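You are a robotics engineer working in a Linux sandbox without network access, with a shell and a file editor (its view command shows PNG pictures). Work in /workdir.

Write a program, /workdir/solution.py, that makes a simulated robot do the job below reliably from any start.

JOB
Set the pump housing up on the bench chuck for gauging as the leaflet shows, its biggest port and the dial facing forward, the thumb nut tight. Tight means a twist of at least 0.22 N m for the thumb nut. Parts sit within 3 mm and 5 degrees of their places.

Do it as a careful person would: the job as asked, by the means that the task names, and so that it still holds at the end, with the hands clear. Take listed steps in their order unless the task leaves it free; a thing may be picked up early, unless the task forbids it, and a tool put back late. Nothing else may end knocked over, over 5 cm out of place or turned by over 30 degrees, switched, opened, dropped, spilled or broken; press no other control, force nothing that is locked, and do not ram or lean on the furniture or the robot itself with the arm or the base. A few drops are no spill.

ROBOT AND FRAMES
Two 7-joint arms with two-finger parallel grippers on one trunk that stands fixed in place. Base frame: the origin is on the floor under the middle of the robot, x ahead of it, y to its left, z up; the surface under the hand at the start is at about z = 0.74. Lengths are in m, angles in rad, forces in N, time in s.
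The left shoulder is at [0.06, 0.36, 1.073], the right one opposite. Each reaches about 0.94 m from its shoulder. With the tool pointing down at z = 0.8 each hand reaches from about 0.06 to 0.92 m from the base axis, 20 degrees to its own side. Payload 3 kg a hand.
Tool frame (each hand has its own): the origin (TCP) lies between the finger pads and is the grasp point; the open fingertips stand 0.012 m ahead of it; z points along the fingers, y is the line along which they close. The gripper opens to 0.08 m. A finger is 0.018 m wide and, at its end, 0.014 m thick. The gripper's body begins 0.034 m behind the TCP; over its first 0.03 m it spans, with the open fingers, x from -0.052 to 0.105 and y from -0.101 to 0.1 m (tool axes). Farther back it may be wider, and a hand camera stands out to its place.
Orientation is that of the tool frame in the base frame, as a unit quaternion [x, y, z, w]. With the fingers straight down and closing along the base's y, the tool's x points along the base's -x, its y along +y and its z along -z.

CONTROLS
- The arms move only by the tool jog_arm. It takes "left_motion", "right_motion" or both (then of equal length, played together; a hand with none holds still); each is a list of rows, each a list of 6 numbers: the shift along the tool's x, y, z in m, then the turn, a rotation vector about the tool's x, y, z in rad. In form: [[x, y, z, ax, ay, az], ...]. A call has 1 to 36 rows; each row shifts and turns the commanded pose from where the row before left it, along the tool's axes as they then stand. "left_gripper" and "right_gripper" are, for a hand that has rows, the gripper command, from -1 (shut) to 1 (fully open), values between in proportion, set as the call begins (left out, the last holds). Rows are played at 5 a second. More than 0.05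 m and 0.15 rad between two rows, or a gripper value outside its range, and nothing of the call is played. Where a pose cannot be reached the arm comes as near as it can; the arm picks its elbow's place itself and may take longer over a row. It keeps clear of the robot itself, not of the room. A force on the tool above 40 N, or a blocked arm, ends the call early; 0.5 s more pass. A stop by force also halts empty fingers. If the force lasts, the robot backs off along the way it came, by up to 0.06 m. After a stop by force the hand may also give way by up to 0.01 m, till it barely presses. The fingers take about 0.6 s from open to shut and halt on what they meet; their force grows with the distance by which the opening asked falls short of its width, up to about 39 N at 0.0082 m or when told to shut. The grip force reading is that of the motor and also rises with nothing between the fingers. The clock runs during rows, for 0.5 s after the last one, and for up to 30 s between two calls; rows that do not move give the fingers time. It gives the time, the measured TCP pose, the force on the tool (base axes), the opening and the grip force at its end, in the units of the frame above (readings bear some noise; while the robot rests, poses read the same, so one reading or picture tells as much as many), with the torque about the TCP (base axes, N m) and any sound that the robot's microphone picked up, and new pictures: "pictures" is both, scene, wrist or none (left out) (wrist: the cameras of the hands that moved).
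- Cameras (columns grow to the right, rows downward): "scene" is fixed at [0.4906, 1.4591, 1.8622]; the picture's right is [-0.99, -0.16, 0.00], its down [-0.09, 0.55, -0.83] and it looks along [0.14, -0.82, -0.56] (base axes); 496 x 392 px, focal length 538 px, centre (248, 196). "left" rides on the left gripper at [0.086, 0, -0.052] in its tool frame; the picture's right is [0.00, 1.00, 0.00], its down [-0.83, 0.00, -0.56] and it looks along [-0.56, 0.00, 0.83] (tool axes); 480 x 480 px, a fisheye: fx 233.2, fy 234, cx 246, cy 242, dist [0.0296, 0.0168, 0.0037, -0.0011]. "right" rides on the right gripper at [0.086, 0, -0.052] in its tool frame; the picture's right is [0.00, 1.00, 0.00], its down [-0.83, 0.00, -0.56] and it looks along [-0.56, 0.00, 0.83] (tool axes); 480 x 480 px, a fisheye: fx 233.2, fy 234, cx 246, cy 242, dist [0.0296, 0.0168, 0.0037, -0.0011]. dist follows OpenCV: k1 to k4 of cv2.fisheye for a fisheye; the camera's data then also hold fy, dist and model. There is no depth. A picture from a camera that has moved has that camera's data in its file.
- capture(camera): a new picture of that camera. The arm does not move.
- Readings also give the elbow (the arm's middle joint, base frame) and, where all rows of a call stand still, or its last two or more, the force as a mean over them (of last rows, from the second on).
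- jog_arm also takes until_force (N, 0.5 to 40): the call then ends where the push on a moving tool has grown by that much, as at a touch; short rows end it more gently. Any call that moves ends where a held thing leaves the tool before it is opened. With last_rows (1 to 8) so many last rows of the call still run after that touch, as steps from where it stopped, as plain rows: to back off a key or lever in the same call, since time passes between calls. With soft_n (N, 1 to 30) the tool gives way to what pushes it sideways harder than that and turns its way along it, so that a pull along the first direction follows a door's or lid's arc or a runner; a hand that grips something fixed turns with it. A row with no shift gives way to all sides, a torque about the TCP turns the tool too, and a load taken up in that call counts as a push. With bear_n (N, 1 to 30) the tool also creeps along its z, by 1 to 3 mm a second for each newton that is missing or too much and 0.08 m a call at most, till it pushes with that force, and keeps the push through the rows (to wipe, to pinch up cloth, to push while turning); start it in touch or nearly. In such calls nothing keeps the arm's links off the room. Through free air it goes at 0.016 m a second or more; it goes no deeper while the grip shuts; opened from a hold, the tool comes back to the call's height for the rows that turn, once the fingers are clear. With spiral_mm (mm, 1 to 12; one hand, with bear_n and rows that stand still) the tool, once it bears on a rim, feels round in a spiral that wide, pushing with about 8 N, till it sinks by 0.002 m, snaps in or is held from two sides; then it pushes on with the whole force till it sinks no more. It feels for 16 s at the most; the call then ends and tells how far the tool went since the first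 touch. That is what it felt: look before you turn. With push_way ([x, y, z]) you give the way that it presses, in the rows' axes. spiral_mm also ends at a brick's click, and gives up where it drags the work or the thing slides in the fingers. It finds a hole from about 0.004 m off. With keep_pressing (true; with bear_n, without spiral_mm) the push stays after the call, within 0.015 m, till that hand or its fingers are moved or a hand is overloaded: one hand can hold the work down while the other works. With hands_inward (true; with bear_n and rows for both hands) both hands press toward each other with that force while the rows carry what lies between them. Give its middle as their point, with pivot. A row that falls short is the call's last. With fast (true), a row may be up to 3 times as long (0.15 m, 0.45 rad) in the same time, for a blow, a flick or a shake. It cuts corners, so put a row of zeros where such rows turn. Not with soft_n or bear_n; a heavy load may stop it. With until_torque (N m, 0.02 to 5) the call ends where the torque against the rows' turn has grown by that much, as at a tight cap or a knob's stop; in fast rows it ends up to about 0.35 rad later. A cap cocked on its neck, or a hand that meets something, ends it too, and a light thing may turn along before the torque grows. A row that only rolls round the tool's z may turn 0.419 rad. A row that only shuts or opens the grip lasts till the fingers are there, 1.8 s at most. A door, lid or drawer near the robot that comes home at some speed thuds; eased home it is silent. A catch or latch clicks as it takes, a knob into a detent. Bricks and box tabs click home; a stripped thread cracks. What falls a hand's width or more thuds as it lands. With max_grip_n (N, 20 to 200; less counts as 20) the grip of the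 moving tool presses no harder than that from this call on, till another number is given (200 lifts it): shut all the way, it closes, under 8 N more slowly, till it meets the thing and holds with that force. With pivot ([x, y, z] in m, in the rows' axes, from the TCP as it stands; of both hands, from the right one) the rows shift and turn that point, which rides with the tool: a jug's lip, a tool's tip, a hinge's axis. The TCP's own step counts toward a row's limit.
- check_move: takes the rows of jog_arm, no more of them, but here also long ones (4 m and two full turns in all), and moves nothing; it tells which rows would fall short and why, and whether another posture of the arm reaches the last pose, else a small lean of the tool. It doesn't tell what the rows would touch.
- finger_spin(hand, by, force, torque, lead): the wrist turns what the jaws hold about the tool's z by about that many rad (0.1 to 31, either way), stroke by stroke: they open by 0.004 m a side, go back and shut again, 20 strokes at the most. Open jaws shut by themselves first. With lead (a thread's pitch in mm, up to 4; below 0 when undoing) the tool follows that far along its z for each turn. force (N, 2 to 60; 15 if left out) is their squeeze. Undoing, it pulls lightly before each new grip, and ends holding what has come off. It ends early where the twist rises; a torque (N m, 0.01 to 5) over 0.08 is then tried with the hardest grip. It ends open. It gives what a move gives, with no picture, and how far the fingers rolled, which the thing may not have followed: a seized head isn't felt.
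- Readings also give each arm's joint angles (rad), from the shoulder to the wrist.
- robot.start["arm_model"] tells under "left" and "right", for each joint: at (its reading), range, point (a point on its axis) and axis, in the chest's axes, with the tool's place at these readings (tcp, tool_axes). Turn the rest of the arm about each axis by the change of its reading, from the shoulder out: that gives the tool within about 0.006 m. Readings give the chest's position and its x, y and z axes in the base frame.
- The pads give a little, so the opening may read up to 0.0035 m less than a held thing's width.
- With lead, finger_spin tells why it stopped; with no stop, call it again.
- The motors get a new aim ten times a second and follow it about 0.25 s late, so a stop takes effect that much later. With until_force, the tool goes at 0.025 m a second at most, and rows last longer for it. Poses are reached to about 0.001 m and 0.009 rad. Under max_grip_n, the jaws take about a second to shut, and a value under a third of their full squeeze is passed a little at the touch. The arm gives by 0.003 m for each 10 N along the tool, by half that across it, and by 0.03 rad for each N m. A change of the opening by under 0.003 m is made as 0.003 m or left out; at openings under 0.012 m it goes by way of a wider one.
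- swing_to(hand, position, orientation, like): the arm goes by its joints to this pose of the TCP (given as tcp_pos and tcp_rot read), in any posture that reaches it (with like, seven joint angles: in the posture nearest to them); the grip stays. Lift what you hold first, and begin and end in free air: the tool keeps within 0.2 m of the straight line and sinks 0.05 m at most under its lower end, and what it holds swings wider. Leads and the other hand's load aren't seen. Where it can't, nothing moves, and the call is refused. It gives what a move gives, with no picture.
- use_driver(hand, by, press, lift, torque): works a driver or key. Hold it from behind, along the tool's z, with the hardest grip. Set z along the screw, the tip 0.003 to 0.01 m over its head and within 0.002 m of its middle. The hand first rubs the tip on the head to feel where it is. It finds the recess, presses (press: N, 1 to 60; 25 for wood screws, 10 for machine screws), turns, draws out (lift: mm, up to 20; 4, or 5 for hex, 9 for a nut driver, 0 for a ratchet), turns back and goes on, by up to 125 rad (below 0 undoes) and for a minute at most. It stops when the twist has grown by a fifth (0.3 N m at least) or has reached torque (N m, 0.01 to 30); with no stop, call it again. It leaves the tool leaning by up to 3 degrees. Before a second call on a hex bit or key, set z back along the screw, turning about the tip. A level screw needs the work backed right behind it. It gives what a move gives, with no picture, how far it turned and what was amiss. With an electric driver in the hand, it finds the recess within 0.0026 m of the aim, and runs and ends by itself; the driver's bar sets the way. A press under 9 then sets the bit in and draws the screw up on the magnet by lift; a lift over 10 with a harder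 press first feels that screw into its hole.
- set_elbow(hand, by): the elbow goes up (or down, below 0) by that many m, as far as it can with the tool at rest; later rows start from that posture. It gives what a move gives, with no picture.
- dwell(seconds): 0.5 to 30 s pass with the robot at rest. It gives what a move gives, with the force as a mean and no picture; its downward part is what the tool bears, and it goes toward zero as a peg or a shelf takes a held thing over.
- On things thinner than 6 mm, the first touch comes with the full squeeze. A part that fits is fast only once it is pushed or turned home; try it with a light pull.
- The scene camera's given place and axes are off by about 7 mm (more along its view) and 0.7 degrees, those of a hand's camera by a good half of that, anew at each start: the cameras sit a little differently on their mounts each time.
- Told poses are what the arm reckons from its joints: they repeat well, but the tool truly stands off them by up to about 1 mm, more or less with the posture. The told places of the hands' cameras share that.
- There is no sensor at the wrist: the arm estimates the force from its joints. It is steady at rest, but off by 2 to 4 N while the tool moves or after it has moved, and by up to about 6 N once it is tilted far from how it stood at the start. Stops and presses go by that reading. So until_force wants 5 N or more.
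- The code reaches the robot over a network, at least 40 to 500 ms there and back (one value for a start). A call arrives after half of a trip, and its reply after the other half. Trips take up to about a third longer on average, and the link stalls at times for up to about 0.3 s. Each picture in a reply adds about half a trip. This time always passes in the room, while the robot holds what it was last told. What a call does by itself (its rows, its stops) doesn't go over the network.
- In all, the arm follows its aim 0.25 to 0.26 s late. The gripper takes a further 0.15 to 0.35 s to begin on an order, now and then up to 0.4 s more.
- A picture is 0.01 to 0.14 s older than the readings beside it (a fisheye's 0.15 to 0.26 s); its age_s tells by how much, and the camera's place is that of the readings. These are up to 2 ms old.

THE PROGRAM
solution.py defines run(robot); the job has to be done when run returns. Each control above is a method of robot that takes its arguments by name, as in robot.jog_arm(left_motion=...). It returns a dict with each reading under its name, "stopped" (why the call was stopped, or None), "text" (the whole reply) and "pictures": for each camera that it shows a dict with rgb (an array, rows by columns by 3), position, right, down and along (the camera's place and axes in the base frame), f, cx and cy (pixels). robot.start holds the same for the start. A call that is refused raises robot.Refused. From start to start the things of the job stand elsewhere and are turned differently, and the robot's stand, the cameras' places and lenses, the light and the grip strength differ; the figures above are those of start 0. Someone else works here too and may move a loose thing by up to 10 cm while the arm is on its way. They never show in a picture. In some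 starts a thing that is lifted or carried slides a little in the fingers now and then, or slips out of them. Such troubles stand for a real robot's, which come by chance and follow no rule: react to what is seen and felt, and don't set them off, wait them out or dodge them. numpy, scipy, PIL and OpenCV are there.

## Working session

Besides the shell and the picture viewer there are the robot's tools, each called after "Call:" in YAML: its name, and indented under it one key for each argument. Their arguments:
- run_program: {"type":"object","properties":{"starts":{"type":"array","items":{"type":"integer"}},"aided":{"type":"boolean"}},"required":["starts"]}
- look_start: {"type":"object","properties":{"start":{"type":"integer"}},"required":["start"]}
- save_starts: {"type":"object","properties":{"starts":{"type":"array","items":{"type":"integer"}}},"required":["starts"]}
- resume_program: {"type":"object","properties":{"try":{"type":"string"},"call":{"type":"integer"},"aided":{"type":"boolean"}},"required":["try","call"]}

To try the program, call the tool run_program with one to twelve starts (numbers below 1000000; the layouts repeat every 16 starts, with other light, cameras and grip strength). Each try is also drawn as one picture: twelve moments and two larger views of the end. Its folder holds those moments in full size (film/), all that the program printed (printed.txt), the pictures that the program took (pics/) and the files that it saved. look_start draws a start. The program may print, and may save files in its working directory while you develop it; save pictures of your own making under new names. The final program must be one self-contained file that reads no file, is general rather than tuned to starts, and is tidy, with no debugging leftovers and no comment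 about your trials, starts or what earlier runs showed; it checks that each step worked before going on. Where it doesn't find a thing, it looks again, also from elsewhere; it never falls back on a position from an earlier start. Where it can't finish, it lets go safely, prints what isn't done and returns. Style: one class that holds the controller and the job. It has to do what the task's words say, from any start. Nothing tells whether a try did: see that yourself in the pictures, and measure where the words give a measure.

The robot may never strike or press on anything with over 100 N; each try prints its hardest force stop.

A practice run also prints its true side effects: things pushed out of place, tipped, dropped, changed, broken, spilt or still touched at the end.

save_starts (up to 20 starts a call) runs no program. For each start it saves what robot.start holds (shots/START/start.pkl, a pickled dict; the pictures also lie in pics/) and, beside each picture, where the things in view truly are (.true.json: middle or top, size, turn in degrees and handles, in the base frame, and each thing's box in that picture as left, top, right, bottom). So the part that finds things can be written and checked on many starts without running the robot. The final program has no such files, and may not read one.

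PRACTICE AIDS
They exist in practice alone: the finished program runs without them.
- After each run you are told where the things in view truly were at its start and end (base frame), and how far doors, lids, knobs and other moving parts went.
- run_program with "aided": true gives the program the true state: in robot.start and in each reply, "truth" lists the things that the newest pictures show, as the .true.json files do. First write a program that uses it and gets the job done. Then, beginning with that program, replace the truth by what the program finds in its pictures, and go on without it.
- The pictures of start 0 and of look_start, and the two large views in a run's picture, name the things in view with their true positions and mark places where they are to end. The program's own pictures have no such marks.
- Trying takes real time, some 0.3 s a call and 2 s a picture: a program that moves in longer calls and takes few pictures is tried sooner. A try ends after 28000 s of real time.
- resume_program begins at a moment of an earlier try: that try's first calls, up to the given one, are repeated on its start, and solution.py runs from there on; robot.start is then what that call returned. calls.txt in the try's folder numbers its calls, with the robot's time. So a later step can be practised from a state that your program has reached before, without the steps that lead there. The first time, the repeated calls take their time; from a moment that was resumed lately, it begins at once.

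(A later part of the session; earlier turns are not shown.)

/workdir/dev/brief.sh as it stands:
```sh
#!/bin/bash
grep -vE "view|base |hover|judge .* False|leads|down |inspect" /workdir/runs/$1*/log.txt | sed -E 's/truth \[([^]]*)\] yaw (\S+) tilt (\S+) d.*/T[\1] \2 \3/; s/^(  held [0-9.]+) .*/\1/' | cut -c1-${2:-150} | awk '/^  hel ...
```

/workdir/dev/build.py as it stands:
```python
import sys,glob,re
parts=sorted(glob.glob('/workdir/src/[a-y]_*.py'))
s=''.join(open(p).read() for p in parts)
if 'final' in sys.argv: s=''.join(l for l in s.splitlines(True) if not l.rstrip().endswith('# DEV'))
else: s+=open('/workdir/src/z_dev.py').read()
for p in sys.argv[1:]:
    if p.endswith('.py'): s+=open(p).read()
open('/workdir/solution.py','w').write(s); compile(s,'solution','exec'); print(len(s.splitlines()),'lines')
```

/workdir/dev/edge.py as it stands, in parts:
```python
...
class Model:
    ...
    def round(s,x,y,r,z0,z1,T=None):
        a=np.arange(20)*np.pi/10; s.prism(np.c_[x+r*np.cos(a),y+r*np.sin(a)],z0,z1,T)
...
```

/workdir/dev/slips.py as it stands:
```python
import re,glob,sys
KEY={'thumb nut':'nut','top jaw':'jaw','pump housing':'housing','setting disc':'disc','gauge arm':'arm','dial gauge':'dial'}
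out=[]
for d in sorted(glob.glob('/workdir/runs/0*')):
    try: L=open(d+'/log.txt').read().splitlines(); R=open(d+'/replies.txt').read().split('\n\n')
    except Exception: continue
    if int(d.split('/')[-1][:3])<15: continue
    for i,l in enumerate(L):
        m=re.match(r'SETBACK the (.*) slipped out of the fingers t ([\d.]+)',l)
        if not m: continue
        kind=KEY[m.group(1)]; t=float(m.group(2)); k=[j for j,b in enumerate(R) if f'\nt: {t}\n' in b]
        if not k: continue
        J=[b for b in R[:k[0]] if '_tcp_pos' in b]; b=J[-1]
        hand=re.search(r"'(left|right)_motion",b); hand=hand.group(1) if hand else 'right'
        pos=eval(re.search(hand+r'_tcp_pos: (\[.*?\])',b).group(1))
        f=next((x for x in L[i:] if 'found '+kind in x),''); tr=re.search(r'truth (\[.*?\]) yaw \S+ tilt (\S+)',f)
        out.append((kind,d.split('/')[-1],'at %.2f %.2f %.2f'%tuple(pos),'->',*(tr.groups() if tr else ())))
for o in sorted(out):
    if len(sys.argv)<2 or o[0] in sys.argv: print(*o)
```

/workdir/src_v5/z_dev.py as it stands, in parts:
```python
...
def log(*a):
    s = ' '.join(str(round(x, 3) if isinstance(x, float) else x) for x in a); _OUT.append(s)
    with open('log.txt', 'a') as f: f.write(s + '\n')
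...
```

Call:
run_program:
  starts: [94,95,96,97,98,99,100,101,102,103,104,105]
  aided: true

```text
start 94: the program ran to its end; ended at 615 s after 225 calls; force stops 0; side effects: none; picture: runs/029_start94/film.png
truly, at the start (base frame, m): top jaw middle [0.699, 0.14, 0.754], turned -86.0 degrees; top jaw middle [0.809, 0.244, 0.754], turned -68.0 degrees; top jaw middle [0.815, 0.145, 0.754], turned -83.0 degrees; pump housing middle [0.719, 0.388, 0.784], turned -109.0 degrees; setting disc middle [0.605, -0.097, 0.775], turned -91.0 degrees; gauge arm middle [0.634, -0.208, 0.747], turned -52.0 degrees; dial gauge middle [0.83, -0.306, 0.802], turned -68.0 degrees; thumb nut middle [0.721, -0.242, 0.754], turned -62.0 degrees
truly, at the end (base frame, m): top jaw middle [0.775, -0.006, 0.827], turned -60.0 degrees; top jaw middle [0.775, 0.046, 0.827], turned 60.0 degrees; top jaw middle [0.73, 0.02, 0.827], turned 180.0 degrees; pump housing middle [0.758, 0.019, 0.874], turned -103.0 degrees; setting disc middle [0.761, 0.02, 0.899], turned 44.0 degrees; gauge arm middle [0.76, -0.029, 0.972], turned -91.0 degrees; dial gauge middle [0.761, 0.02, 0.991], turned -90.0 degrees; thumb nut middle [0.76, -0.077, 0.993], turned -85.0 degrees
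The set-up is complete.
real s 867 cpu 61 views 74

start 95: the program ran to its end; ended at 994 s after 348 calls; force stops 0; side effects: check knob on the floor; picture: runs/029_start95/film.png
truly, at the start (base frame, m): top jaw middle [0.614, 0.252, 0.754], turned -53.0 degrees; top jaw middle [0.637, 0.103, 0.754], turned -114.0 degrees; top jaw middle [0.702, 0.277, 0.754], turned -94.0 degrees; pump housing middle [0.681, 0.389, 0.784], turned -84.0 degrees; setting disc middle [0.596, -0.136, 0.775], turned -121.0 degrees; gauge arm middle [0.755, -0.189, 0.747], turned -100.0 degrees; dial gauge middle [0.843, -0.262, 0.802], turned -104.0 degrees; thumb nut middle [0.628, -0.282, 0.754], turned -87.0 degrees; gauge rest middle [0.843, -0.262, 0.765], turned -104.0 degrees
truly, at the end (base frame, m): top jaw middle [0.73, 0.02, 0.827], turned -180.0 degrees; top jaw middle [0.775, -0.006, 0.827], turned -60.0 degrees; top jaw middle [0.775, 0.046, 0.827], turned 60.0 degrees; pump housing middle [0.758, 0.02, 0.874], turned -103.0 degrees; setting disc middle [0.76, 0.02, 0.899], turned 74.0 degrees; gauge arm middle [0.76, -0.028, 0.97], turned -90.0 degrees; dial gauge middle [0.843, -0.262, 0.802], turned -104.0 degrees; thumb nut middle [0.27, -0.684, 0.016], turned 162.0 degrees
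Setback: the thumb nut slipped out of the fingers.
Setback: the thumb nut slipped out of the fingers.
Setback: a thumb nut was not found.
Setback: the fingers cannot get at the thumb nut.
Setback: a thumb nut was not found.
Setback: a thumb nut was not found.
Stopped: the thumb nut could not be fitted.
Not in place: dial gauge, thumb nut.
real s 1269 cpu 276 views 128

start 96: the program ran to its end; ended at 542 s after 198 calls; force stops 0; side effects: none; picture: runs/029_start96/film.png
truly, at the start (base frame, m): top jaw middle [0.648, 0.136, 0.754], turned -103.0 degrees; top jaw middle [0.645, 0.24, 0.754], turned -100.0 degrees; top jaw middle [0.829, 0.204, 0.754], turned -87.0 degrees; pump housing middle [0.637, 0.36, 0.784], turned -83.0 degrees; setting disc middle [0.607, -0.072, 0.775], turned -71.0 degrees; gauge arm middle [0.696, -0.225, 0.747], turned -65.0 degrees; dial gauge middle [0.802, -0.271, 0.802], turned -81.0 degrees; thumb nut middle [0.665, -0.365, 0.754], turned -125.0 degrees; gauge rest middle [0.802, -0.271, 0.765], turned -81.0 degrees
truly, at the end (base frame, m): top jaw middle [0.775, 0.046, 0.827], turned 60.0 degrees; top jaw middle [0.73, 0.02, 0.827], turned 180.0 degrees; top jaw middle [0.775, -0.006, 0.827], turned -60.0 degrees; pump housing middle [0.758, 0.019, 0.874], turned -102.0 degrees; setting disc middle [0.761, 0.02, 0.899], turned 48.0 degrees; gauge arm middle [0.76, -0.029, 0.972], turned -90.0 degrees; dial gauge middle [0.76, 0.02, 0.991], turned -90.0 degrees; thumb nut middle [0.76, -0.077, 0.993], turned -149.0 degrees
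The set-up is complete.
real s 802 cpu 54 views 65

start 97: the program ran to its end; ended at 629 s after 243 calls; force stops 0; side effects: none; picture: runs/029_start97/film.png
truly, at the start (base frame, m): top jaw middle [0.629, 0.095, 0.754], turned -120.0 degrees; top jaw middle [0.795, 0.229, 0.754], turned -95.0 degrees; top jaw middle [0.69, 0.173, 0.754], turned -51.0 degrees; pump housing middle [0.632, 0.364, 0.784], turned -64.0 degrees; setting disc middle [0.574, -0.127, 0.775], turned -91.0 degrees; gauge arm middle [0.793, -0.205, 0.747], turned -121.0 degrees; dial gauge middle [0.816, -0.323, 0.802], turned -85.0 degrees; thumb nut middle [0.583, -0.324, 0.754], turned -91.0 degrees; gauge rest middle [0.816, -0.323, 0.765], turned -85.0 degrees
truly, at the end (base frame, m): top jaw middle [0.73, 0.02, 0.827], turned -180.0 degrees; top jaw middle [0.775, -0.006, 0.827], turned -60.0 degrees; pump housing middle [0.758, 0.02, 0.874], turned -102.0 degrees; setting disc middle [0.761, 0.02, 0.899], turned 134.0 degrees; gauge arm middle [0.76, -0.029, 0.972], turned -90.0 degrees; dial gauge middle [0.759, 0.02, 0.991], turned -90.0 degrees; thumb nut middle [0.76, -0.077, 0.993], turned -115.0 degrees
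Setback: something has been moved.
Setback: the thumb nut slipped out of the fingers.
The set-up is complete.
real s 866 cpu 67 views 78

start 98: the program ran to its end; ended at 547 s after 202 calls; force stops 0; side effects: none; picture: runs/029_start98/film.png
truly, at the start (base frame, m): top jaw middle [0.595, 0.218, 0.754], turned -66.0 degrees; top jaw middle [0.58, 0.139, 0.754], turned -83.0 degrees; top jaw middle [0.666, 0.196, 0.754], turned -86.0 degrees; pump housing middle [0.651, 0.384, 0.784], turned -69.0 degrees; setting disc middle [0.579, -0.062, 0.775], turned -96.0 degrees; gauge arm middle [0.671, -0.177, 0.747], turned -98.0 degrees; dial gauge middle [0.801, -0.303, 0.802], turned -109.0 degrees; thumb nut middle [0.703, -0.356, 0.754], turned -103.0 degrees; gauge rest middle [0.801, -0.303, 0.765], turned -109.0 degrees
truly, at the end (base frame, m): top jaw middle [0.73, 0.02, 0.827], turned -180.0 degrees; top jaw middle [0.775, -0.006, 0.827], turned -60.0 degrees; top jaw middle [0.775, 0.046, 0.827], turned 60.0 degrees; pump housing middle [0.758, 0.02, 0.874], turned -103.0 degrees; setting disc middle [0.761, 0.021, 0.899], turned -20.0 degrees; gauge arm middle [0.76, -0.029, 0.972], turned -91.0 degrees; dial gauge middle [0.761, 0.02, 0.991], turned -90.0 degrees; thumb nut middle [0.76, -0.077, 0.993], turned -129.0 degrees
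Setback: something has been moved.
The set-up is complete.
real s 810 cpu 58 views 67

start 99: the program ran to its end; ended at 524 s after 198 calls; force stops 0; side effects: none; picture: runs/029_start99/film.png
truly, at the start (base frame, m): top jaw middle [0.575, 0.189, 0.754], turned -90.0 degrees; top jaw middle [0.639, 0.195, 0.754], turned -104.0 degrees; top jaw middle [0.714, 0.186, 0.754], turned -88.0 degrees; pump housing middle [0.79, 0.371, 0.784], turned -54.0 degrees; setting disc middle [0.602, -0.121, 0.775], turned -104.0 degrees; gauge arm middle [0.681, -0.259, 0.747], turned -89.0 degrees; dial gauge middle [0.813, -0.297, 0.802], turned -64.0 degrees; thumb nut middle [0.572, -0.248, 0.754], turned -68.0 degrees; gauge rest middle [0.814, -0.297, 0.765], turned -64.0 degrees
truly, at the end (base frame, m): top jaw middle [0.73, 0.02, 0.827], turned -180.0 degrees; top jaw middle [0.775, 0.046, 0.827], turned 60.0 degrees; top jaw middle [0.775, -0.006, 0.827], turned -59.0 degrees; pump housing middle [0.757, 0.02, 0.874], turned -102.0 degrees; setting disc middle [0.76, 0.021, 0.899], turned 91.0 degrees; gauge arm middle [0.76, -0.029, 0.972], turned -91.0 degrees; dial gauge middle [0.76, 0.02, 0.991], turned -90.0 degrees; thumb nut middle [0.76, -0.077, 0.993], turned -95.0 degrees
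The set-up is complete.
real s 791 cpu 55 views 63

start 100: the program ran to its end; ended at 574 s after 221 calls; force stops 0; side effects: none; picture: runs/029_start100/film.png
truly, at the start (base frame, m): top jaw middle [0.583, 0.169, 0.754], turned -114.0 degrees; top jaw middle [0.684, 0.181, 0.754], turned -81.0 degrees; top jaw middle [0.761, 0.201, 0.754], turned -49.0 degrees; pump housing middle [0.707, 0.355, 0.784], turned -99.0 degrees; setting disc middle [0.611, -0.107, 0.775], turned -126.0 degrees; gauge arm middle [0.702, -0.245, 0.747], turned -109.0 degrees; dial gauge middle [0.828, -0.217, 0.802], turned -83.0 degrees; thumb nut middle [0.681, -0.358, 0.754], turned -123.0 degrees
truly, at the end (base frame, m): top jaw middle [0.775, -0.006, 0.827], turned -60.0 degrees; top jaw middle [0.775, 0.046, 0.827], turned 60.0 degrees; top jaw middle [0.73, 0.02, 0.827], turned -180.0 degrees; pump housing middle [0.758, 0.02, 0.874], turned -102.0 degrees; setting disc middle [0.76, 0.02, 0.899], turned 98.0 degrees; gauge arm middle [0.76, -0.029, 0.972], turned -90.0 degrees; dial gauge middle [0.76, 0.02, 0.991], turned -90.0 degrees; thumb nut middle [0.76, -0.077, 0.993], turned -146.0 degrees
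The set-up is complete.
real s 832 cpu 56 views 70

start 101: the program ran to its end; ended at 564 s after 210 calls; force stops 0; side effects: none; picture: runs/029_start101/film.png
truly, at the start (base frame, m): top jaw middle [0.624, 0.223, 0.754], turned -98.0 degrees; top jaw middle [0.694, 0.147, 0.754], turned -87.0 degrees; top jaw middle [0.71, 0.222, 0.754], turned -51.0 degrees; pump housing middle [0.832, 0.374, 0.784], turned -55.0 degrees; setting disc middle [0.597, -0.113, 0.775], turned -72.0 degrees; gauge arm middle [0.779, -0.231, 0.747], turned -101.0 degrees; dial gauge middle [0.856, -0.3, 0.802], turned -83.0 degrees; thumb nut middle [0.618, -0.196, 0.754], turned -89.0 degrees
truly, at the end (base frame, m): top jaw middle [0.73, 0.02, 0.827], turned -180.0 degrees; top jaw middle [0.775, 0.046, 0.827], turned 60.0 degrees; top jaw middle [0.775, -0.006, 0.827], turned -60.0 degrees; pump housing middle [0.758, 0.02, 0.874], turned -103.0 degrees; setting disc middle [0.761, 0.021, 0.899], turned 138.0 degrees; gauge arm middle [0.76, -0.029, 0.972], turned -90.0 degrees; dial gauge middle [0.76, 0.02, 0.991], turned -90.0 degrees; thumb nut middle [0.76, -0.077, 0.993], turned -113.0 degrees
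Setback: something has been moved.
The set-up is complete.
real s 821 cpu 56 views 69

start 102: the program ran to its end; ended at 673 s after 223 calls; force stops 0; side effects: none; picture: runs/029_start102/film.png
truly, at the start (base frame, m): top jaw middle [0.607, 0.191, 0.754], turned -85.0 degrees; top jaw middle [0.657, 0.231, 0.754], turned -108.0 degrees; top jaw middle [0.779, 0.153, 0.754], turned -88.0 degrees; pump housing middle [0.809, 0.391, 0.784], turned -81.0 degrees; setting disc middle [0.637, -0.133, 0.775], turned -109.0 degrees; gauge arm middle [0.729, -0.242, 0.747], turned -75.0 degrees; dial gauge middle [0.824, -0.288, 0.802], turned -74.0 degrees; thumb nut middle [0.742, -0.356, 0.754], turned -96.0 degrees
truly, at the end (base frame, m): top jaw middle [0.73, 0.02, 0.827], turned -180.0 degrees; top jaw middle [0.775, 0.046, 0.827], turned 60.0 degrees; top jaw middle [0.775, -0.006, 0.827], turned -59.0 degrees; pump housing middle [0.758, 0.02, 0.874], turned -103.0 degrees; setting disc middle [0.76, 0.021, 0.899], turned 131.0 degrees; gauge arm middle [0.76, -0.029, 0.972], turned -90.0 degrees; dial gauge middle [0.759, 0.02, 0.991], turned -90.0 degrees; thumb nut middle [0.76, -0.077, 0.993], turned -119.0 degrees
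Setback: the fingers cannot get at the top jaw.
The set-up is complete.
real s 919 cpu 63 views 74

start 103: the program ran to its end; ended at 602 s after 220 calls; force stops 0; side effects: none; picture: runs/029_start103/film.png
truly, at the start (base frame, m): top jaw middle [0.631, 0.084, 0.754], turned -111.0 degrees; top jaw middle [0.71, 0.156, 0.754], turned -79.0 degrees; top jaw middle [0.663, 0.238, 0.754], turned -65.0 degrees; pump housing middle [0.742, 0.357, 0.784], turned -89.0 degrees; setting disc middle [0.602, -0.125, 0.775], turned -83.0 degrees; gauge arm middle [0.713, -0.256, 0.747], turned -71.0 degrees; dial gauge middle [0.839, -0.254, 0.802], turned -124.0 degrees; thumb nut middle [0.568, -0.311, 0.754], turned -73.0 degrees
truly, at the end (base frame, m): top jaw middle [0.775, -0.006, 0.827], turned -60.0 degrees; top jaw middle [0.775, 0.046, 0.827], turned 60.0 degrees; top jaw middle [0.73, 0.02, 0.827], turned -180.0 degrees; pump housing middle [0.757, 0.019, 0.874], turned -103.0 degrees; setting disc middle [0.759, 0.019, 0.899], turned 113.0 degrees; gauge arm middle [0.76, -0.029, 0.972], turned -90.0 degrees; dial gauge middle [0.76, 0.02, 0.991], turned -90.0 degrees; thumb nut middle [0.76, -0.077, 0.993], turned -97.0 degrees
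The set-up is complete.
real s 851 cpu 65 views 71

start 104: the program ran to its end; ended at 580 s after 205 calls; force stops 0; side effects: none; picture: runs/029_start104/film.png
truly, at the start (base frame, m): top jaw middle [0.559, 0.214, 0.754], turned -67.0 degrees; top jaw middle [0.551, 0.127, 0.754], turned -98.0 degrees; top jaw middle [0.667, 0.231, 0.754], turned -69.0 degrees; pump housing middle [0.766, 0.37, 0.784], turned -106.0 degrees; setting disc middle [0.617, -0.054, 0.775], turned -98.0 degrees; gauge arm middle [0.662, -0.198, 0.747], turned -119.0 degrees; dial gauge middle [0.81, -0.248, 0.802], turned -55.0 degrees; thumb nut middle [0.686, -0.3, 0.754], turned -104.0 degrees
truly, at the end (base frame, m): top jaw middle [0.775, -0.006, 0.827], turned -60.0 degrees; top jaw middle [0.73, 0.02, 0.827], turned -180.0 degrees; top jaw middle [0.775, 0.046, 0.827], turned 60.0 degrees; pump housing middle [0.757, 0.02, 0.874], turned -102.0 degrees; setting disc middle [0.76, 0.021, 0.899], turned -99.0 degrees; gauge arm middle [0.76, -0.029, 0.972], turned -90.0 degrees; dial gauge middle [0.76, 0.02, 0.991], turned -90.0 degrees; thumb nut middle [0.76, -0.077, 0.993], turned -135.0 degrees
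Setback: the dial gauge slipped out of the fingers.
The set-up is complete.
real s 836 cpu 57 views 66

start 105: the program ran to its end; ended at 666 s after 241 calls; force stops 0; side effects: none; picture: runs/029_start105/film.png
truly, at the start (base frame, m): top jaw middle [0.569, 0.142, 0.754], turned -117.0 degrees; top jaw middle [0.632, 0.142, 0.754], turned -116.0 degrees; top jaw middle [0.804, 0.2, 0.754], turned -115.0 degrees; pump housing middle [0.836, 0.338, 0.784], turned -87.0 degrees; setting disc middle [0.615, -0.105, 0.775], turned -114.0 degrees; gauge arm middle [0.772, -0.272, 0.747], turned -96.0 degrees; dial gauge middle [0.854, -0.26, 0.802], turned -69.0 degrees; thumb nut middle [0.608, -0.337, 0.754], turned -88.0 degrees
truly, at the end (base frame, m): top jaw middle [0.775, -0.006, 0.827], turned -60.0 degrees; top jaw middle [0.775, 0.046, 0.827], turned 60.0 degrees; top jaw middle [0.73, 0.02, 0.827], turned 179.0 degrees; pump housing middle [0.758, 0.019, 0.874], turned -102.0 degrees; setting disc middle [0.761, 0.02, 0.899], turned 6.0 degrees; gauge arm middle [0.76, -0.028, 0.97], turned -90.0 degrees; dial gauge middle [0.854, -0.26, 0.802], turned -69.0 degrees; thumb nut middle [0.832, -0.212, 0.754], turned -153.0 degrees
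Setback: the thumb nut slipped out of the fingers.
Setback: the thumb nut slipped out of the fingers.
Setback: the thumb nut slipped out of the fingers.
Setback: the fingers cannot get at the thumb nut.
Setback: the fingers cannot get at the thumb nut.
Setback: the fingers cannot get at the thumb nut.
Setback: the fingers cannot get at the thumb nut.
Setback: the fingers cannot get at the thumb nut.
Setback: the fingers cannot get at the thumb nut.
Setback: the fingers cannot get at the thumb nut.
Setback: the fingers cannot get at the thumb nut.
Setback: the fingers cannot get at the thumb nut.
Setback: the fingers cannot get at the thumb nut.
Stopped: the thumb nut could not be fitted.
Not in place: dial gauge, thumb nut.
real s 914 cpu 173 views 85
```

```bash
cd /workdir; python3 dev/slips.py nut dial | tail -9; for s in 95 105; do echo == $s; dev/brief.sh 029_start$s 190 | grep -v "stopped\|LOST\|slid" | awk '/PLAN nut/{f=1} f' | head -24; done
```

```text
nut 027_start80 at 0.66 -0.37 0.86 -> [0.614, -0.415, 0.754] 180
nut 028_start88 at 0.69 -0.29 1.05 -> [0.186, -0.327, 0.016] 63
nut 028_start91 at 0.70 -0.14 1.05 -> [0.73, 0.435, 0.017] 90
nut 029_start105 at 0.69 -0.17 1.06 -> [0.732, -0.135, 0.754] 180
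nut 029_start105 at 0.73 -0.14 0.78 -> [0.764, -0.129, 0.754] 180
nut 029_start105 at 0.75 -0.15 0.82 -> [0.832, -0.212, 0.754] 180
nut 029_start95 at 0.68 -0.20 0.79 -> [0.677, -0.26, 0.756] 63
nut 029_start95 at 0.71 -0.16 1.12 -> [0.27, -0.684, 0.016] 63
nut 029_start97 at 0.68 -0.19 0.78 -> [0.653, -0.235, 0.754] 0
== 95
PLAN nut right True 0.56 pick (0.628 -0.282 0.761 cam -180 z[0.00 0.00]) place (0.760 -0.077 1.000 cam -180 z[-0.00 0.00]) t 376.0
  ... a0.35 a0.66
 gripped 33.0 24.5 [-0.32 -0.30 -0.17 | -0.2 0.2 -0.2]
  ... 0.59
SETBACK the thumb nut slipped out of the fingers t 399.7
  found nut 0.77 (663.9 -261.8 749.2 yaw -172.9 up[51.3 6.4 0.43]) T[0.677, -0.26, 0.756] -53.0 63
PLAN nut right False 2.08 pick (0.689 -0.259 0.756 cam 7 z[-0.94 -0.12]) place (0.680 -0.265 0.765 cam 90 z[0.00 0.71]) t 443.3
  ... a0.61 a0.39
 gripped 33.0 24.6 [0.24 -0.06 0.56 | -0.1 -0.3 0.1]
  ... 0.55 0.47
  ... 0.53 0.55
  released 0.22 0.0 (678.8 -258.6 739.3 yaw 90.4 up[-0.0 -0.0 1.00])
  released 0.83 0.4 (678.5 -258.9 739.4 yaw 89.8 up[0.0 -0.0 1.00])
  released 0.83 0.82 (678.6 -259.0 739.2 yaw 89.8 up[0.0 -0.0 1.00])
PLAN nut right True 0.39 pick (0.679 -0.259 0.760 cam -90 z[-0.00 0.00]) place (0.760 -0.077 1.000 cam -180 z[-0.00 0.00]) t 498.0
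  ... a0.68 a0.64
 gripped 33.3 24.5 [-0.35 -0.29 -0.60 | 0.0 -0.3 -0.1]
  ... 0.61
   SOUND heard thud
   SOUND heard thud
SETBACK the thumb nut slipped out of the fingers t 521.3
SETBACK a thumb nut was not found t 646.1
  found nut 0.62 (816.0 -27.3 773.8 yaw 0.1 up[57.2 -0.0 -0.04]) T[0.27, -0.684, 0.016] 162.0 63
SETBACK the fingers cannot get at the thumb nut t 717.0
== 105
PLAN nut right True 0.75 pick (0.609 -0.338 0.760 cam 180 z[0.00 0.00]) place (0.760 -0.077 1.000 cam 180 z[-0.00 0.00]) t 323.9
  ... a0.58 a0.68
 gripped 32.4 43.7 [0.37 0.04 0.49 | -0.1 0.0 -0.0]
  ... 0.54
   SOUND heard thud
SETBACK the thumb nut slipped out of the fingers t 355.3
  found nut 0.71 (733.3 -135.4 767.0 yaw -180.0 up[0.0 -0.0 -1.00]) T[0.732, -0.135, 0.754] -18.0 180
PLAN nut right False 2.89 pick (0.730 -0.135 0.758 cam -180 z[0.42 -0.00]) place (0.680 -0.256 0.764 cam -90 z[0.00 -0.68]) t 367.6
  ... a0.74 a0.69
 gripped 32.9 43.8 [-0.94 -0.17 -0.25 | -0.2 -0.2 0.3]
SETBACK the thumb nut slipped out of the fingers t 393.1
  found nut 0.67 (765.1 -129.6 767.3 yaw -180.0 up[0.0 0.0 -1.00]) T[0.764, -0.129, 0.754] -135.0 180
PLAN nut right False 3.08 pick (0.762 -0.130 0.759 cam -180 z[0.42 0.00]) place (0.680 -0.256 0.764 cam -90 z[-0.00 -0.68]) t 417.3
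  ... a0.69 a0.58
 gripped 32.1 44.2 [0.67 -0.18 0.51 | -0.1 -0.2 -0.0]
  ... 0.48
SETBACK the thumb nut slipped out of the fingers t 444.3
  found nut 0.73 (832.3 -212.3 767.4 yaw -180.0 up[0.0 -0.0 -1.00]) T[0.832, -0.212, 0.754] -153.0 180
SETBACK the fingers cannot get at the thumb nut t 462.6
  found nut 0.72 (831.8 -212.4 767.8 yaw 179.9 up[0.1 -0.0 -1.00]) T[0.832, -0.212, 0.754] -153.0 180
SETBACK the fingers cannot get at the thumb nut t 481.6
  found nut 0.7 (831.6 -212.4 767.8 yaw 179.9 up[0.1 -0.0 -1.00]) T[0.832, -0.212, 0.754] -153.0 180
SETBACK the fingers cannot get at the thumb nut t 500.1
  found nut 0.72 (831.6 -212.4 767.8 yaw 179.9 up[0.0 -0.0 -1.00]) T[0.832, -0.212, 0.754] -153.0 180
```

```bash
cd /workdir; python3 - <<'P'
import re,glob,collections,numpy as np
car=collections.Counter(); sl=collections.Counter(); big=[]
KEY={'thumb nut':'nut','top jaw':'jaw','pump housing':'housing','setting disc':'disc','gauge arm':'arm','dial gauge':'dial'}
for d in sorted(glob.glob('runs/0*')):
    n=int(d[5:8])
    if n not in (16,17,19,25,27,28,29): continue
    L=open(d+'/log.txt').read().splitlines(); kind=None; seq=[]
    for l in L:
        if l.startswith('PLAN'): kind=l.split()[1]
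        if l.startswith(' gripped'): seq.append([kind,False,[]])
        m=re.match(r'   slid ([\d.]+) -> ([\d.]+) \[(.*) \| (.*)\]',l)
        if m and seq:
            o=np.array(m.group(3).split(),float); r=np.array(m.group(4).split(),float)
            if np.linalg.norm(o)>4 or np.linalg.norm(r)>6: seq[-1][2].append((o.round().tolist(),r.round().tolist()))
        if 'slipped out' in l: seq[-1][1]=True
    if any(s[1] or s[2] for s in seq):
        print(d[9:].replace('start',''),' '.join(s[0][:3]+('!' if s[1] else '')+('~' if s[2] else '') for s in seq), [(s[0][:3],*s[2][0]) for s in seq if s[2]] or '')
        for s in seq: car[s[0]]+=1; sl[s[0]]+=s[1]
print({k:(sl[k],car[k]) for k in car})
P
grep -n -B1 -A14 "right_motion" runs/029_start95/replies.txt | grep -E "jog_arm|right_tcp_pos" | cut -c1-100 | awk -F'[:-]' '{print}' | grep -B6 -A1 "1.1[12][0-9]*\]" | tail -8
```

```text
37 jaw jaw! jaw! 
41 jaw jaw jaw hou dis arm~ nut dia [('arm', [-2.0, 1.0, -10.0], [2.0, 19.0, 1.0])]
42 jaw jaw! jaw jaw hou dis arm nut dia 
44 jaw jaw jaw~ jaw hou dis arm nut! nut dia [('jaw', [3.0, 2.0, 2.0], [-5.0, 5.0, 3.0])]
45 jaw jaw jaw hou~ dis arm nut! [('hou', [-1.0, 2.0, 6.0], [-1.0, -1.0, -1.0])]
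56 jaw jaw jaw~ hou! hou! hou dis arm nut~ dia! dia [('jaw', [3.0, 1.0, -3.0], [-1.0, 2.0, 0.0]), ('nut', [4.0, -2.0, -7.0], [7.0, 26.0, -1.0])]
37 jaw jaw! jaw~ jaw~ jaw~ jaw jaw hou dis! dis arm nut dia [('jaw', [3.0, 0.0, -3.0], [1.0, 2.0, -0.0]), ('jaw', [-8.0, 0.0, -4.0], [-1.0, -44.0, 1.0]), ('jaw', [-4.0, -1.0, 0.0], [0.0, -13.0, 1.0])]
38 jaw jaw jaw!~ jaw hou dis arm nut dia~ [('jaw', [-1.0, 1.0, -1.0], [-6.0, -0.0, 0.0]), ('dia', [-0.0, -0.0, 2.0], [-4.0, -6.0, -1.0])]
47 jaw! jaw jaw jaw jaw jaw! jaw! jaw jaw hou! hou dis arm nut! nut~ nut nut dia [('nut', [3.0, 0.0, -3.0], [-0.0, 1.0, -0.0])]
48 jaw jaw jaw hou! hou~ dis arm nut dia [('hou', [3.0, 6.0, 3.0], [-4.0, 1.0, 2.0])]
49 jaw jaw jaw jaw hou dis! dis arm nut dia 
53 jaw! jaw jaw jaw hou dis arm nut dia 
54 jaw jaw jaw jaw hou dis arm nut! nut nut nut! nut dia 
57 jaw jaw! jaw jaw hou dis arm nut dia 
58 jaw jaw jaw hou dis! dis arm nut! nut nut nut dia 
61 jaw jaw jaw hou dis arm~ nut dia [('arm', [0.0, -1.0, 5.0], [-0.0, -4.0, -0.0])]
65 jaw jaw jaw! jaw jaw jaw hou dis! dis arm nut dia 
66 jaw jaw jaw hou dis arm nut dia! dia 
68 jaw jaw! jaw! jaw jaw hou dis arm nut dia 
72 jaw! jaw! jaw jaw jaw! jaw hou! hou dis arm nut dia! dia 
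74 jaw jaw jaw! jaw jaw! jaw hou! hou dis arm nut! nut nut nut dia 
75 jaw jaw jaw jaw hou dis arm nut! nut nut nut dia 
76 jaw jaw jaw jaw! jaw hou dis arm nut dia 
77 jaw jaw jaw hou! hou! hou dis~ arm nut dia! [('dis', [-6.0, 1.0, 17.0], [-0.0, 1.0, -0.0])]
80 jaw jaw jaw hou dis arm nut! nut nut nut dia 
83 jaw jaw jaw hou dis arm! arm nut dia 
85 jaw jaw jaw! jaw hou dis arm nut dia 
86 jaw jaw jaw~ jaw hou dis arm nut dia [('jaw', [-0.0, 1.0, -2.0], [-6.0, -1.0, 0.0])]
87 jaw jaw jaw! jaw hou~ dis arm nut dia [('hou', [-3.0, 2.0, 6.0], [-1.0, -2.0, -2.0])]
88 jaw jaw jaw hou dis arm nut! 
91 jaw jaw jaw jaw! jaw hou dis arm nut! 
92 jaw jaw jaw jaw hou~ dis arm nut dia [('hou', [0.0, -3.0, 10.0], [2.0, 2.0, 0.0])]
93 jaw! jaw jaw jaw jaw jaw hou dis arm nut dia 
100 jaw jaw jaw hou~ dis dis arm nut dia [('hou', [-1.0, -0.0, 6.0], [0.0, -1.0, 0.0])]
104 jaw jaw jaw hou dis arm nut dia! dia 
105 jaw jaw jaw hou dis arm nut! nut! nut! 
94 jaw jaw jaw~ jaw hou dis arm nut dia [('jaw', [4.0, -0.0, 1.0], [-0.0, 11.0, -0.0])]
95 jaw jaw jaw jaw hou dis arm~ nut! nut~ nut! [('arm', [0.0, -0.0, 7.0], [0.0, -5.0, 0.0]), ('nut', [-4.0, 1.0, 2.0], [-0.0, -2.0, -1.0])]
97 jaw jaw jaw jaw hou dis arm nut! nut dia 
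{'jaw': (23, 160), 'housing': (8, 46), 'disc': (4, 43), 'arm': (1, 39), 'nut': (17, 63), 'dial': (5, 37)}
4689-right_tcp_pos: [0.7152, -0.1928, 0.9483]
4704:306 jog_arm {'right_motion': 15}
4714-right_tcp_pos: [0.4796, -0.4, 1.0992]
4773:310 jog_arm {'right_motion': 13}
4783-right_tcp_pos: [0.7192, -0.3883, 0.9495]
4798:312 jog_arm {'right_motion': 13}
4808-right_tcp_pos: [0.4808, -0.3991, 1.1011]
4917:320 jog_arm {'right_motion': 12}
```

```bash
cd /workdir; cat dev/mkres.py; cat dev/x_go.py; for s in 029_start105 029_start95 028_start88 028_start91 029_start97 027_start80; do echo $s; awk '/PLAN nut/{f=1} f' runs/$s/log.txt | grep -m4 "view\|slipped" | tr '\n' ' '; echo; done; grep -B3 "PLAN nut" runs/029_start105/log.txt | head -4 | cut -c1-100;  grep "view" runs/029_start105/log.txt | sed -n 52,58p
```

```text
# builds solution.py that goes on from the state of an earlier try:  mkres.py RUN view 'python statements'
import base64,zlib,os
from st2 import *
run=sys.argv[1]; k=int(sys.argv[2]); job=state(run,k); L,F=load(run)
if len(sys.argv)>3: exec(sys.argv[3])
start=pickle.load(open('/workdir/shots/%d/start.pkl'%(int(run.split('start')[1])%16),'rb'))
keep={key:start[key] for key in ('arm_model','chest position','left_joint angles','right_joint angles')}
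datum={}
for e in L[14:]:
    datum[e['hand']]=[P for kk,P in e['things'] if kk=='chuck'][0]
for h in HANDS: datum.setdefault(h,job.the('chuck').pose)
S=dict(keep=keep,mount={e['hand']:e['mount'] for e in L},tone={e['hand']:e['tone'] for e in L},datum=datum,outline=job.outline,bench=job.bench,hand=job.hand,
  things=[(t.pose,t.found,t.fallen,t.seated) for t in job.things],tight=job.the('nut').seated)
print([(t.kind,t.found,t.seated) for t in job.things if not t.found or t.seated])
open('x_res.py','w').write('''
def _resume(robot):
    import base64, zlib
    S = _pickle.loads(zlib.decompress(base64.b64decode(%r)))
    now = dict(robot.start); robot.start = {**now, **S['keep']}
    job = GaugingSetUp(robot); job.state = now
    job.mount, job.bench_tone, job.datum, job.outline, job.bench, job.hand, job.nut_tight = (S[k] for k in 'mount tone datum outline bench hand tight'.split())
    for t, s in zip(job.things, S['things']): t.pose, t.found, t.fallen, t.seated = s
    job.get_bearings = lambda: None
    job.work()
_run = _resume
'''%base64.b64encode(zlib.compress(pickle.dumps(S))).decode())
os.system('python3 build.py x_res.py '+' '.join(sys.argv[4:]))
_practice(dict(arm=[2, -1], dial=[2, 3]), 2)
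029_start105
      view 53 call 157       view 54 call 159       view 55 call 164 SETBACK the thumb nut slipped out of the fingers t 355.3 
029_start95
      view 59 call 178       view 60 call 180       view 61 call 185 SETBACK the thumb nut slipped out of the fingers t 399.7 
028_start88
      view 50 call 150       view 51 call 152       view 52 call 157 SETBACK the thumb nut slipped out of the fingers t 318.9 
028_start91
      view 62 call 189       view 63 call 191       view 64 call 196 SETBACK the thumb nut slipped out of the fingers t 457.6 
029_start97
      view 60 call 182       view 61 call 184       view 62 call 189 SETBACK the thumb nut slipped out of the fingers t 363.1 
027_start80
      view 50 call 150       view 51 call 152       view 52 call 157 SETBACK the thumb nut slipped out of the fingers t 316.7 
      view 52 call 153
  released 0.81 0.0 (759.5 -77.6 964.5 yaw 89.9 up[3.0 2.3 1.00])
  judge arm True [-0.85 -0.23 -0.18 | -2.3 2.9 -0.1] truth [0.76, -0.028, 0.97] yaw -90.0 tilt 3 d [
PLAN nut right True 0.75 pick (0.609 -0.338 0.760 cam 180 z[0.00 0.00]) place (0.760 -0.077 1.000 ca
      view 51 call 147
      view 52 call 153
      view 53 call 157
      view 54 call 159
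      view 55 call 164
      view 56 call 169
      view 57 call 171
```

```bash
cd /workdir; cat > dev/x_nut.py <<'P'
import numpy as np
from scipy.spatial.transform import Rotation
DEEP = 0.0
def run(robot):
    s = robot.start
    def go(p, step, **k):
        nonlocal s
        R = Rotation.from_quat(s['right_tcp_rot']).as_matrix(); d = np.subtract(p, s['right_tcp_pos']); n = int(np.linalg.norm(d) / step) + 1
        s = robot.jog_arm(right_motion=[list(R.T @ d / n) + [0, 0, 0]] * n, **k)
    def show(tag):
        nut = [t for t in s.get('truth') or [] if 'nut' in t['name']]
        print(tag, s['t'], np.round(s['right_tcp_pos'], 3), s['right_width'], s['right_grip_force'], (s['stopped'] or '')[:50], [(np.round((np.array(n['centre']) - s['right_tcp_pos']) * 1e3).tolist(), n['tilt']) for n in nut])
    p = np.array(s['right_tcp_pos']); p[2] = 0.7602 - DEEP
    go(p + (0, 0, 0.025), 0.012, until_force=8); go(p, 0.012, until_force=8)
    s = robot.jog_arm(right_motion=[[0] * 6] * 4, right_gripper=-1)
    go(p + (0, 0, 0.025), 0.012, pictures='wrist'); show('lifted')
    for q in ((0.68, -0.19, 0.785), (0.68, -0.19, 0.9), (0.68, -0.19, 1.05), (0.76, -0.077, 1.05)):
        go(q, 0.025, pictures='wrist'); show('leg')
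        if s['right_width'] < 0.02: break
P
cp dev/x_nut.py solution.py
```

```text
(no output)
```

Call:
resume_program:
  try: "029_start105"
  call: 159
  aided: true

```text
start 105: the program ran to its end; ended at 353 s after 7 calls; force stops 0; side effects: none; picture: runs/030_start105/film.png
truly, at the start (base frame, m): top jaw middle [0.569, 0.142, 0.754], turned -117.0 degrees; top jaw middle [0.632, 0.142, 0.754], turned -116.0 degrees; top jaw middle [0.804, 0.2, 0.754], turned -115.0 degrees; pump housing middle [0.836, 0.338, 0.784], turned -87.0 degrees; setting disc middle [0.615, -0.105, 0.775], turned -114.0 degrees; gauge arm middle [0.772, -0.272, 0.747], turned -96.0 degrees; dial gauge middle [0.854, -0.26, 0.802], turned -69.0 degrees; thumb nut middle [0.608, -0.337, 0.754], turned -88.0 degrees
truly, at the end (base frame, m): top jaw middle [0.775, -0.006, 0.827], turned -60.0 degrees; top jaw middle [0.775, 0.046, 0.827], turned 60.0 degrees; top jaw middle [0.73, 0.02, 0.827], turned 179.0 degrees; pump housing middle [0.758, 0.019, 0.874], turned -102.0 degrees; setting disc middle [0.761, 0.02, 0.899], turned 6.0 degrees; gauge arm middle [0.76, -0.028, 0.97], turned -90.0 degrees; dial gauge middle [0.854, -0.26, 0.802], turned -69.0 degrees; thumb nut middle [0.61, -0.53, 0.757], turned 56.0 degrees; gauge rest middle [0.855, -0.26, 0.765], turned -69.0 degrees
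lifted 346.1 [ 0.608 -0.338  0.786] 0.0324 43.6  [([0.0, -1.0, -6.0], 0)]
leg 348.4 [ 0.68  -0.19   0.785] 0.0324 43.9  [([1.0, -1.0, -6.0], 0)]
leg 350.3 [ 0.681 -0.191  0.9  ] 0.0324 44.0  [([0.0, -1.0, -6.0], 0)]
leg 352.8 [ 0.68  -0.19   1.051] 0.0 32.8 stopped in row 7 (right hand): the held thing left [([-47.0, -229.0, -282.0], 41)]
```

```bash
cd /workdir; sed 's/^DEEP = 0.0/DEEP = 0.006/' dev/x_nut.py > solution.py
```

```text
(no output)
```

Call:
resume_program:
  try: "029_start105"
  call: 159
  aided: true

```text
start 105: the program ran to its end; ended at 356 s after 8 calls; force stops 0; side effects: check knob is still touched; picture: runs/031_start105/film.png
truly, at the start (base frame, m): top jaw middle [0.569, 0.142, 0.754], turned -117.0 degrees; top jaw middle [0.632, 0.142, 0.754], turned -116.0 degrees; top jaw middle [0.804, 0.2, 0.754], turned -115.0 degrees; pump housing middle [0.836, 0.338, 0.784], turned -87.0 degrees; setting disc middle [0.615, -0.105, 0.775], turned -114.0 degrees; gauge arm middle [0.772, -0.272, 0.747], turned -96.0 degrees; dial gauge middle [0.854, -0.26, 0.802], turned -69.0 degrees; thumb nut middle [0.608, -0.337, 0.754], turned -88.0 degrees
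truly, at the end (base frame, m): top jaw middle [0.775, -0.006, 0.827], turned -60.0 degrees; top jaw middle [0.775, 0.046, 0.827], turned 60.0 degrees; top jaw middle [0.73, 0.02, 0.827], turned 179.0 degrees; pump housing middle [0.758, 0.019, 0.874], turned -102.0 degrees; setting disc middle [0.761, 0.02, 0.899], turned 6.0 degrees; gauge arm middle [0.76, -0.028, 0.97], turned -90.0 degrees; dial gauge middle [0.854, -0.26, 0.802], turned -69.0 degrees; thumb nut middle [0.76, -0.079, 1.05], turned -89.0 degrees; gauge rest middle [0.855, -0.26, 0.765], turned -69.0 degrees; leaflet middle [1.069, 0.154, 0.873], turned -90.0 degrees
lifted 346.3 [ 0.607 -0.338  0.779] 0.0324 43.7  [([0.0, -0.0, -1.0], 0)]
leg 348.6 [ 0.68  -0.19   0.786] 0.0324 44.2  [([-0.0, -1.0, -1.0], 0)]
leg 350.5 [ 0.68  -0.191  0.9  ] 0.0324 44.5  [([0.0, -0.0, -0.0], 0)]
leg 352.6 [ 0.68 -0.19  1.05] 0.0324 43.8  [([-0.0, -1.0, -1.0], 0)]
leg 355.4 [ 0.76  -0.078  1.05 ] 0.0324 44.4  [([0.0, -1.0, -0.0], 0)]
```

Call:
resume_program:
  try: "029_start95"
  call: 180
  aided: true

```text
start 95: the program ran to its end; ended at 397 s after 5 calls; force stops 0; side effects: none; picture: runs/032_start95/film.png
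truly, at the start (base frame, m): top jaw middle [0.614, 0.252, 0.754], turned -53.0 degrees; top jaw middle [0.637, 0.103, 0.754], turned -114.0 degrees; top jaw middle [0.702, 0.277, 0.754], turned -94.0 degrees; pump housing middle [0.681, 0.389, 0.784], turned -84.0 degrees; setting disc middle [0.596, -0.136, 0.775], turned -121.0 degrees; gauge arm middle [0.755, -0.189, 0.747], turned -100.0 degrees; dial gauge middle [0.843, -0.262, 0.802], turned -104.0 degrees; thumb nut middle [0.628, -0.282, 0.754], turned -87.0 degrees; gauge rest middle [0.843, -0.262, 0.765], turned -104.0 degrees
truly, at the end (base frame, m): top jaw middle [0.73, 0.02, 0.827], turned -180.0 degrees; top jaw middle [0.775, -0.006, 0.827], turned -60.0 degrees; top jaw middle [0.775, 0.046, 0.827], turned 60.0 degrees; pump housing middle [0.758, 0.02, 0.874], turned -103.0 degrees; setting disc middle [0.76, 0.02, 0.899], turned 74.0 degrees; gauge arm middle [0.76, -0.028, 0.97], turned -90.0 degrees; dial gauge middle [0.843, -0.262, 0.802], turned -104.0 degrees; thumb nut middle [0.652, -0.235, 0.754], turned -73.0 degrees; gauge rest middle [0.843, -0.262, 0.765], turned -104.0 degrees
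lifted 394.7 [ 0.628 -0.282  0.779] 0.0327 24.7  [([-0.0, 0.0, -0.0], 0)]
leg 396.4 [ 0.673 -0.203  0.784] 0.0 14.2 stopped in row 5 (right hand): the held thing left [([-21.0, -32.0, -30.0], 0)]
```

Call:
resume_program:
  try: "028_start88"
  call: 152
  aided: true

```text
start 88: the program ran to its end; ended at 317 s after 7 calls; force stops 0; side effects: none; picture: runs/033_start88/film.png
truly, at the start (base frame, m): top jaw middle [0.559, 0.214, 0.754], turned -67.0 degrees; top jaw middle [0.551, 0.127, 0.754], turned -98.0 degrees; top jaw middle [0.667, 0.231, 0.754], turned -69.0 degrees; pump housing middle [0.766, 0.37, 0.784], turned -106.0 degrees; setting disc middle [0.617, -0.054, 0.775], turned -98.0 degrees; gauge arm middle [0.662, -0.198, 0.747], turned -119.0 degrees; dial gauge middle [0.81, -0.248, 0.802], turned -55.0 degrees; thumb nut middle [0.686, -0.3, 0.754], turned -104.0 degrees
truly, at the end (base frame, m): top jaw middle [0.775, -0.006, 0.827], turned -59.0 degrees; top jaw middle [0.73, 0.02, 0.827], turned -179.0 degrees; top jaw middle [0.775, 0.046, 0.827], turned 60.0 degrees; pump housing middle [0.758, 0.02, 0.874], turned -102.0 degrees; setting disc middle [0.76, 0.02, 0.899], turned -98.0 degrees; gauge arm middle [0.76, -0.028, 0.97], turned -90.0 degrees; dial gauge middle [0.81, -0.248, 0.802], turned -55.0 degrees; thumb nut middle [0.631, -0.232, 0.754], turned 36.0 degrees; gauge rest middle [0.81, -0.247, 0.765], turned -55.0 degrees
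lifted 312.5 [ 0.686 -0.302  0.779] 0.0333 25.4  [([0.0, -0.0, -1.0], 0)]
leg 314.2 [ 0.68  -0.19   0.785] 0.0333 24.7  [([0.0, -0.0, -1.0], 0)]
leg 316.0 [ 0.68  -0.191  0.9  ] 0.0333 24.7  [([-0.0, -0.0, -1.0], 0)]
leg 317.1 [ 0.68  -0.19   0.962] 0.0 13.7 stopped in row 3 (right hand): the held thing left [([-49.0, -42.0, -208.0], 180)]
```

Call:
resume_program:
  try: "028_start91"
  call: 191
  aided: true

```text
start 91: the program ran to its end; ended at 459 s after 8 calls; force stops 0; side effects: none; picture: runs/034_start91/film.png
truly, at the start (base frame, m): top jaw middle [0.601, 0.202, 0.754], turned -111.0 degrees; top jaw middle [0.695, 0.138, 0.754], turned -115.0 degrees; top jaw middle [0.766, 0.19, 0.754], turned -100.0 degrees; pump housing middle [0.765, 0.403, 0.784], turned -101.0 degrees; setting disc middle [0.634, -0.117, 0.775], turned -68.0 degrees; gauge arm middle [0.743, -0.25, 0.747], turned -59.0 degrees; dial gauge middle [0.838, -0.167, 0.802], turned -82.0 degrees; thumb nut middle [0.623, -0.224, 0.754], turned -93.0 degrees
truly, at the end (base frame, m): top jaw middle [0.775, 0.046, 0.827], turned 60.0 degrees; top jaw middle [0.73, 0.02, 0.827], turned -180.0 degrees; top jaw middle [0.775, -0.006, 0.827], turned -61.0 degrees; pump housing middle [0.757, 0.02, 0.874], turned -102.0 degrees; setting disc middle [0.76, 0.021, 0.899], turned 36.0 degrees; gauge arm middle [0.76, -0.028, 0.97], turned -90.0 degrees; dial gauge middle [0.838, -0.167, 0.802], turned -82.0 degrees; thumb nut middle [0.639, -0.074, 0.756], turned -102.0 degrees; gauge rest middle [0.838, -0.167, 0.765], turned -82.0 degrees; leaflet middle [1.057, 0.164, 0.873], turned -84.0 degrees
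lifted 449.3 [ 0.622 -0.223  0.779] 0.0323 43.3  [([0.0, -1.0, 0.0], 0)]
leg 451.0 [ 0.679 -0.19   0.784] 0.0323 43.8  [([1.0, -1.0, -0.0], 0)]
leg 453.1 [ 0.68 -0.19  0.9 ] 0.0323 44.0  [([1.0, 0.0, 0.0], 0)]
leg 455.8 [ 0.679 -0.191  1.051] 0.0224 0.0 stopped in row 7 (right hand): the held thing left [([-4.0, 100.0, -261.0], 43)]
leg 458.3 [ 0.761 -0.076  1.049] 0.0 31.8  [([-122.0, 3.0, -293.0], 63)]
```

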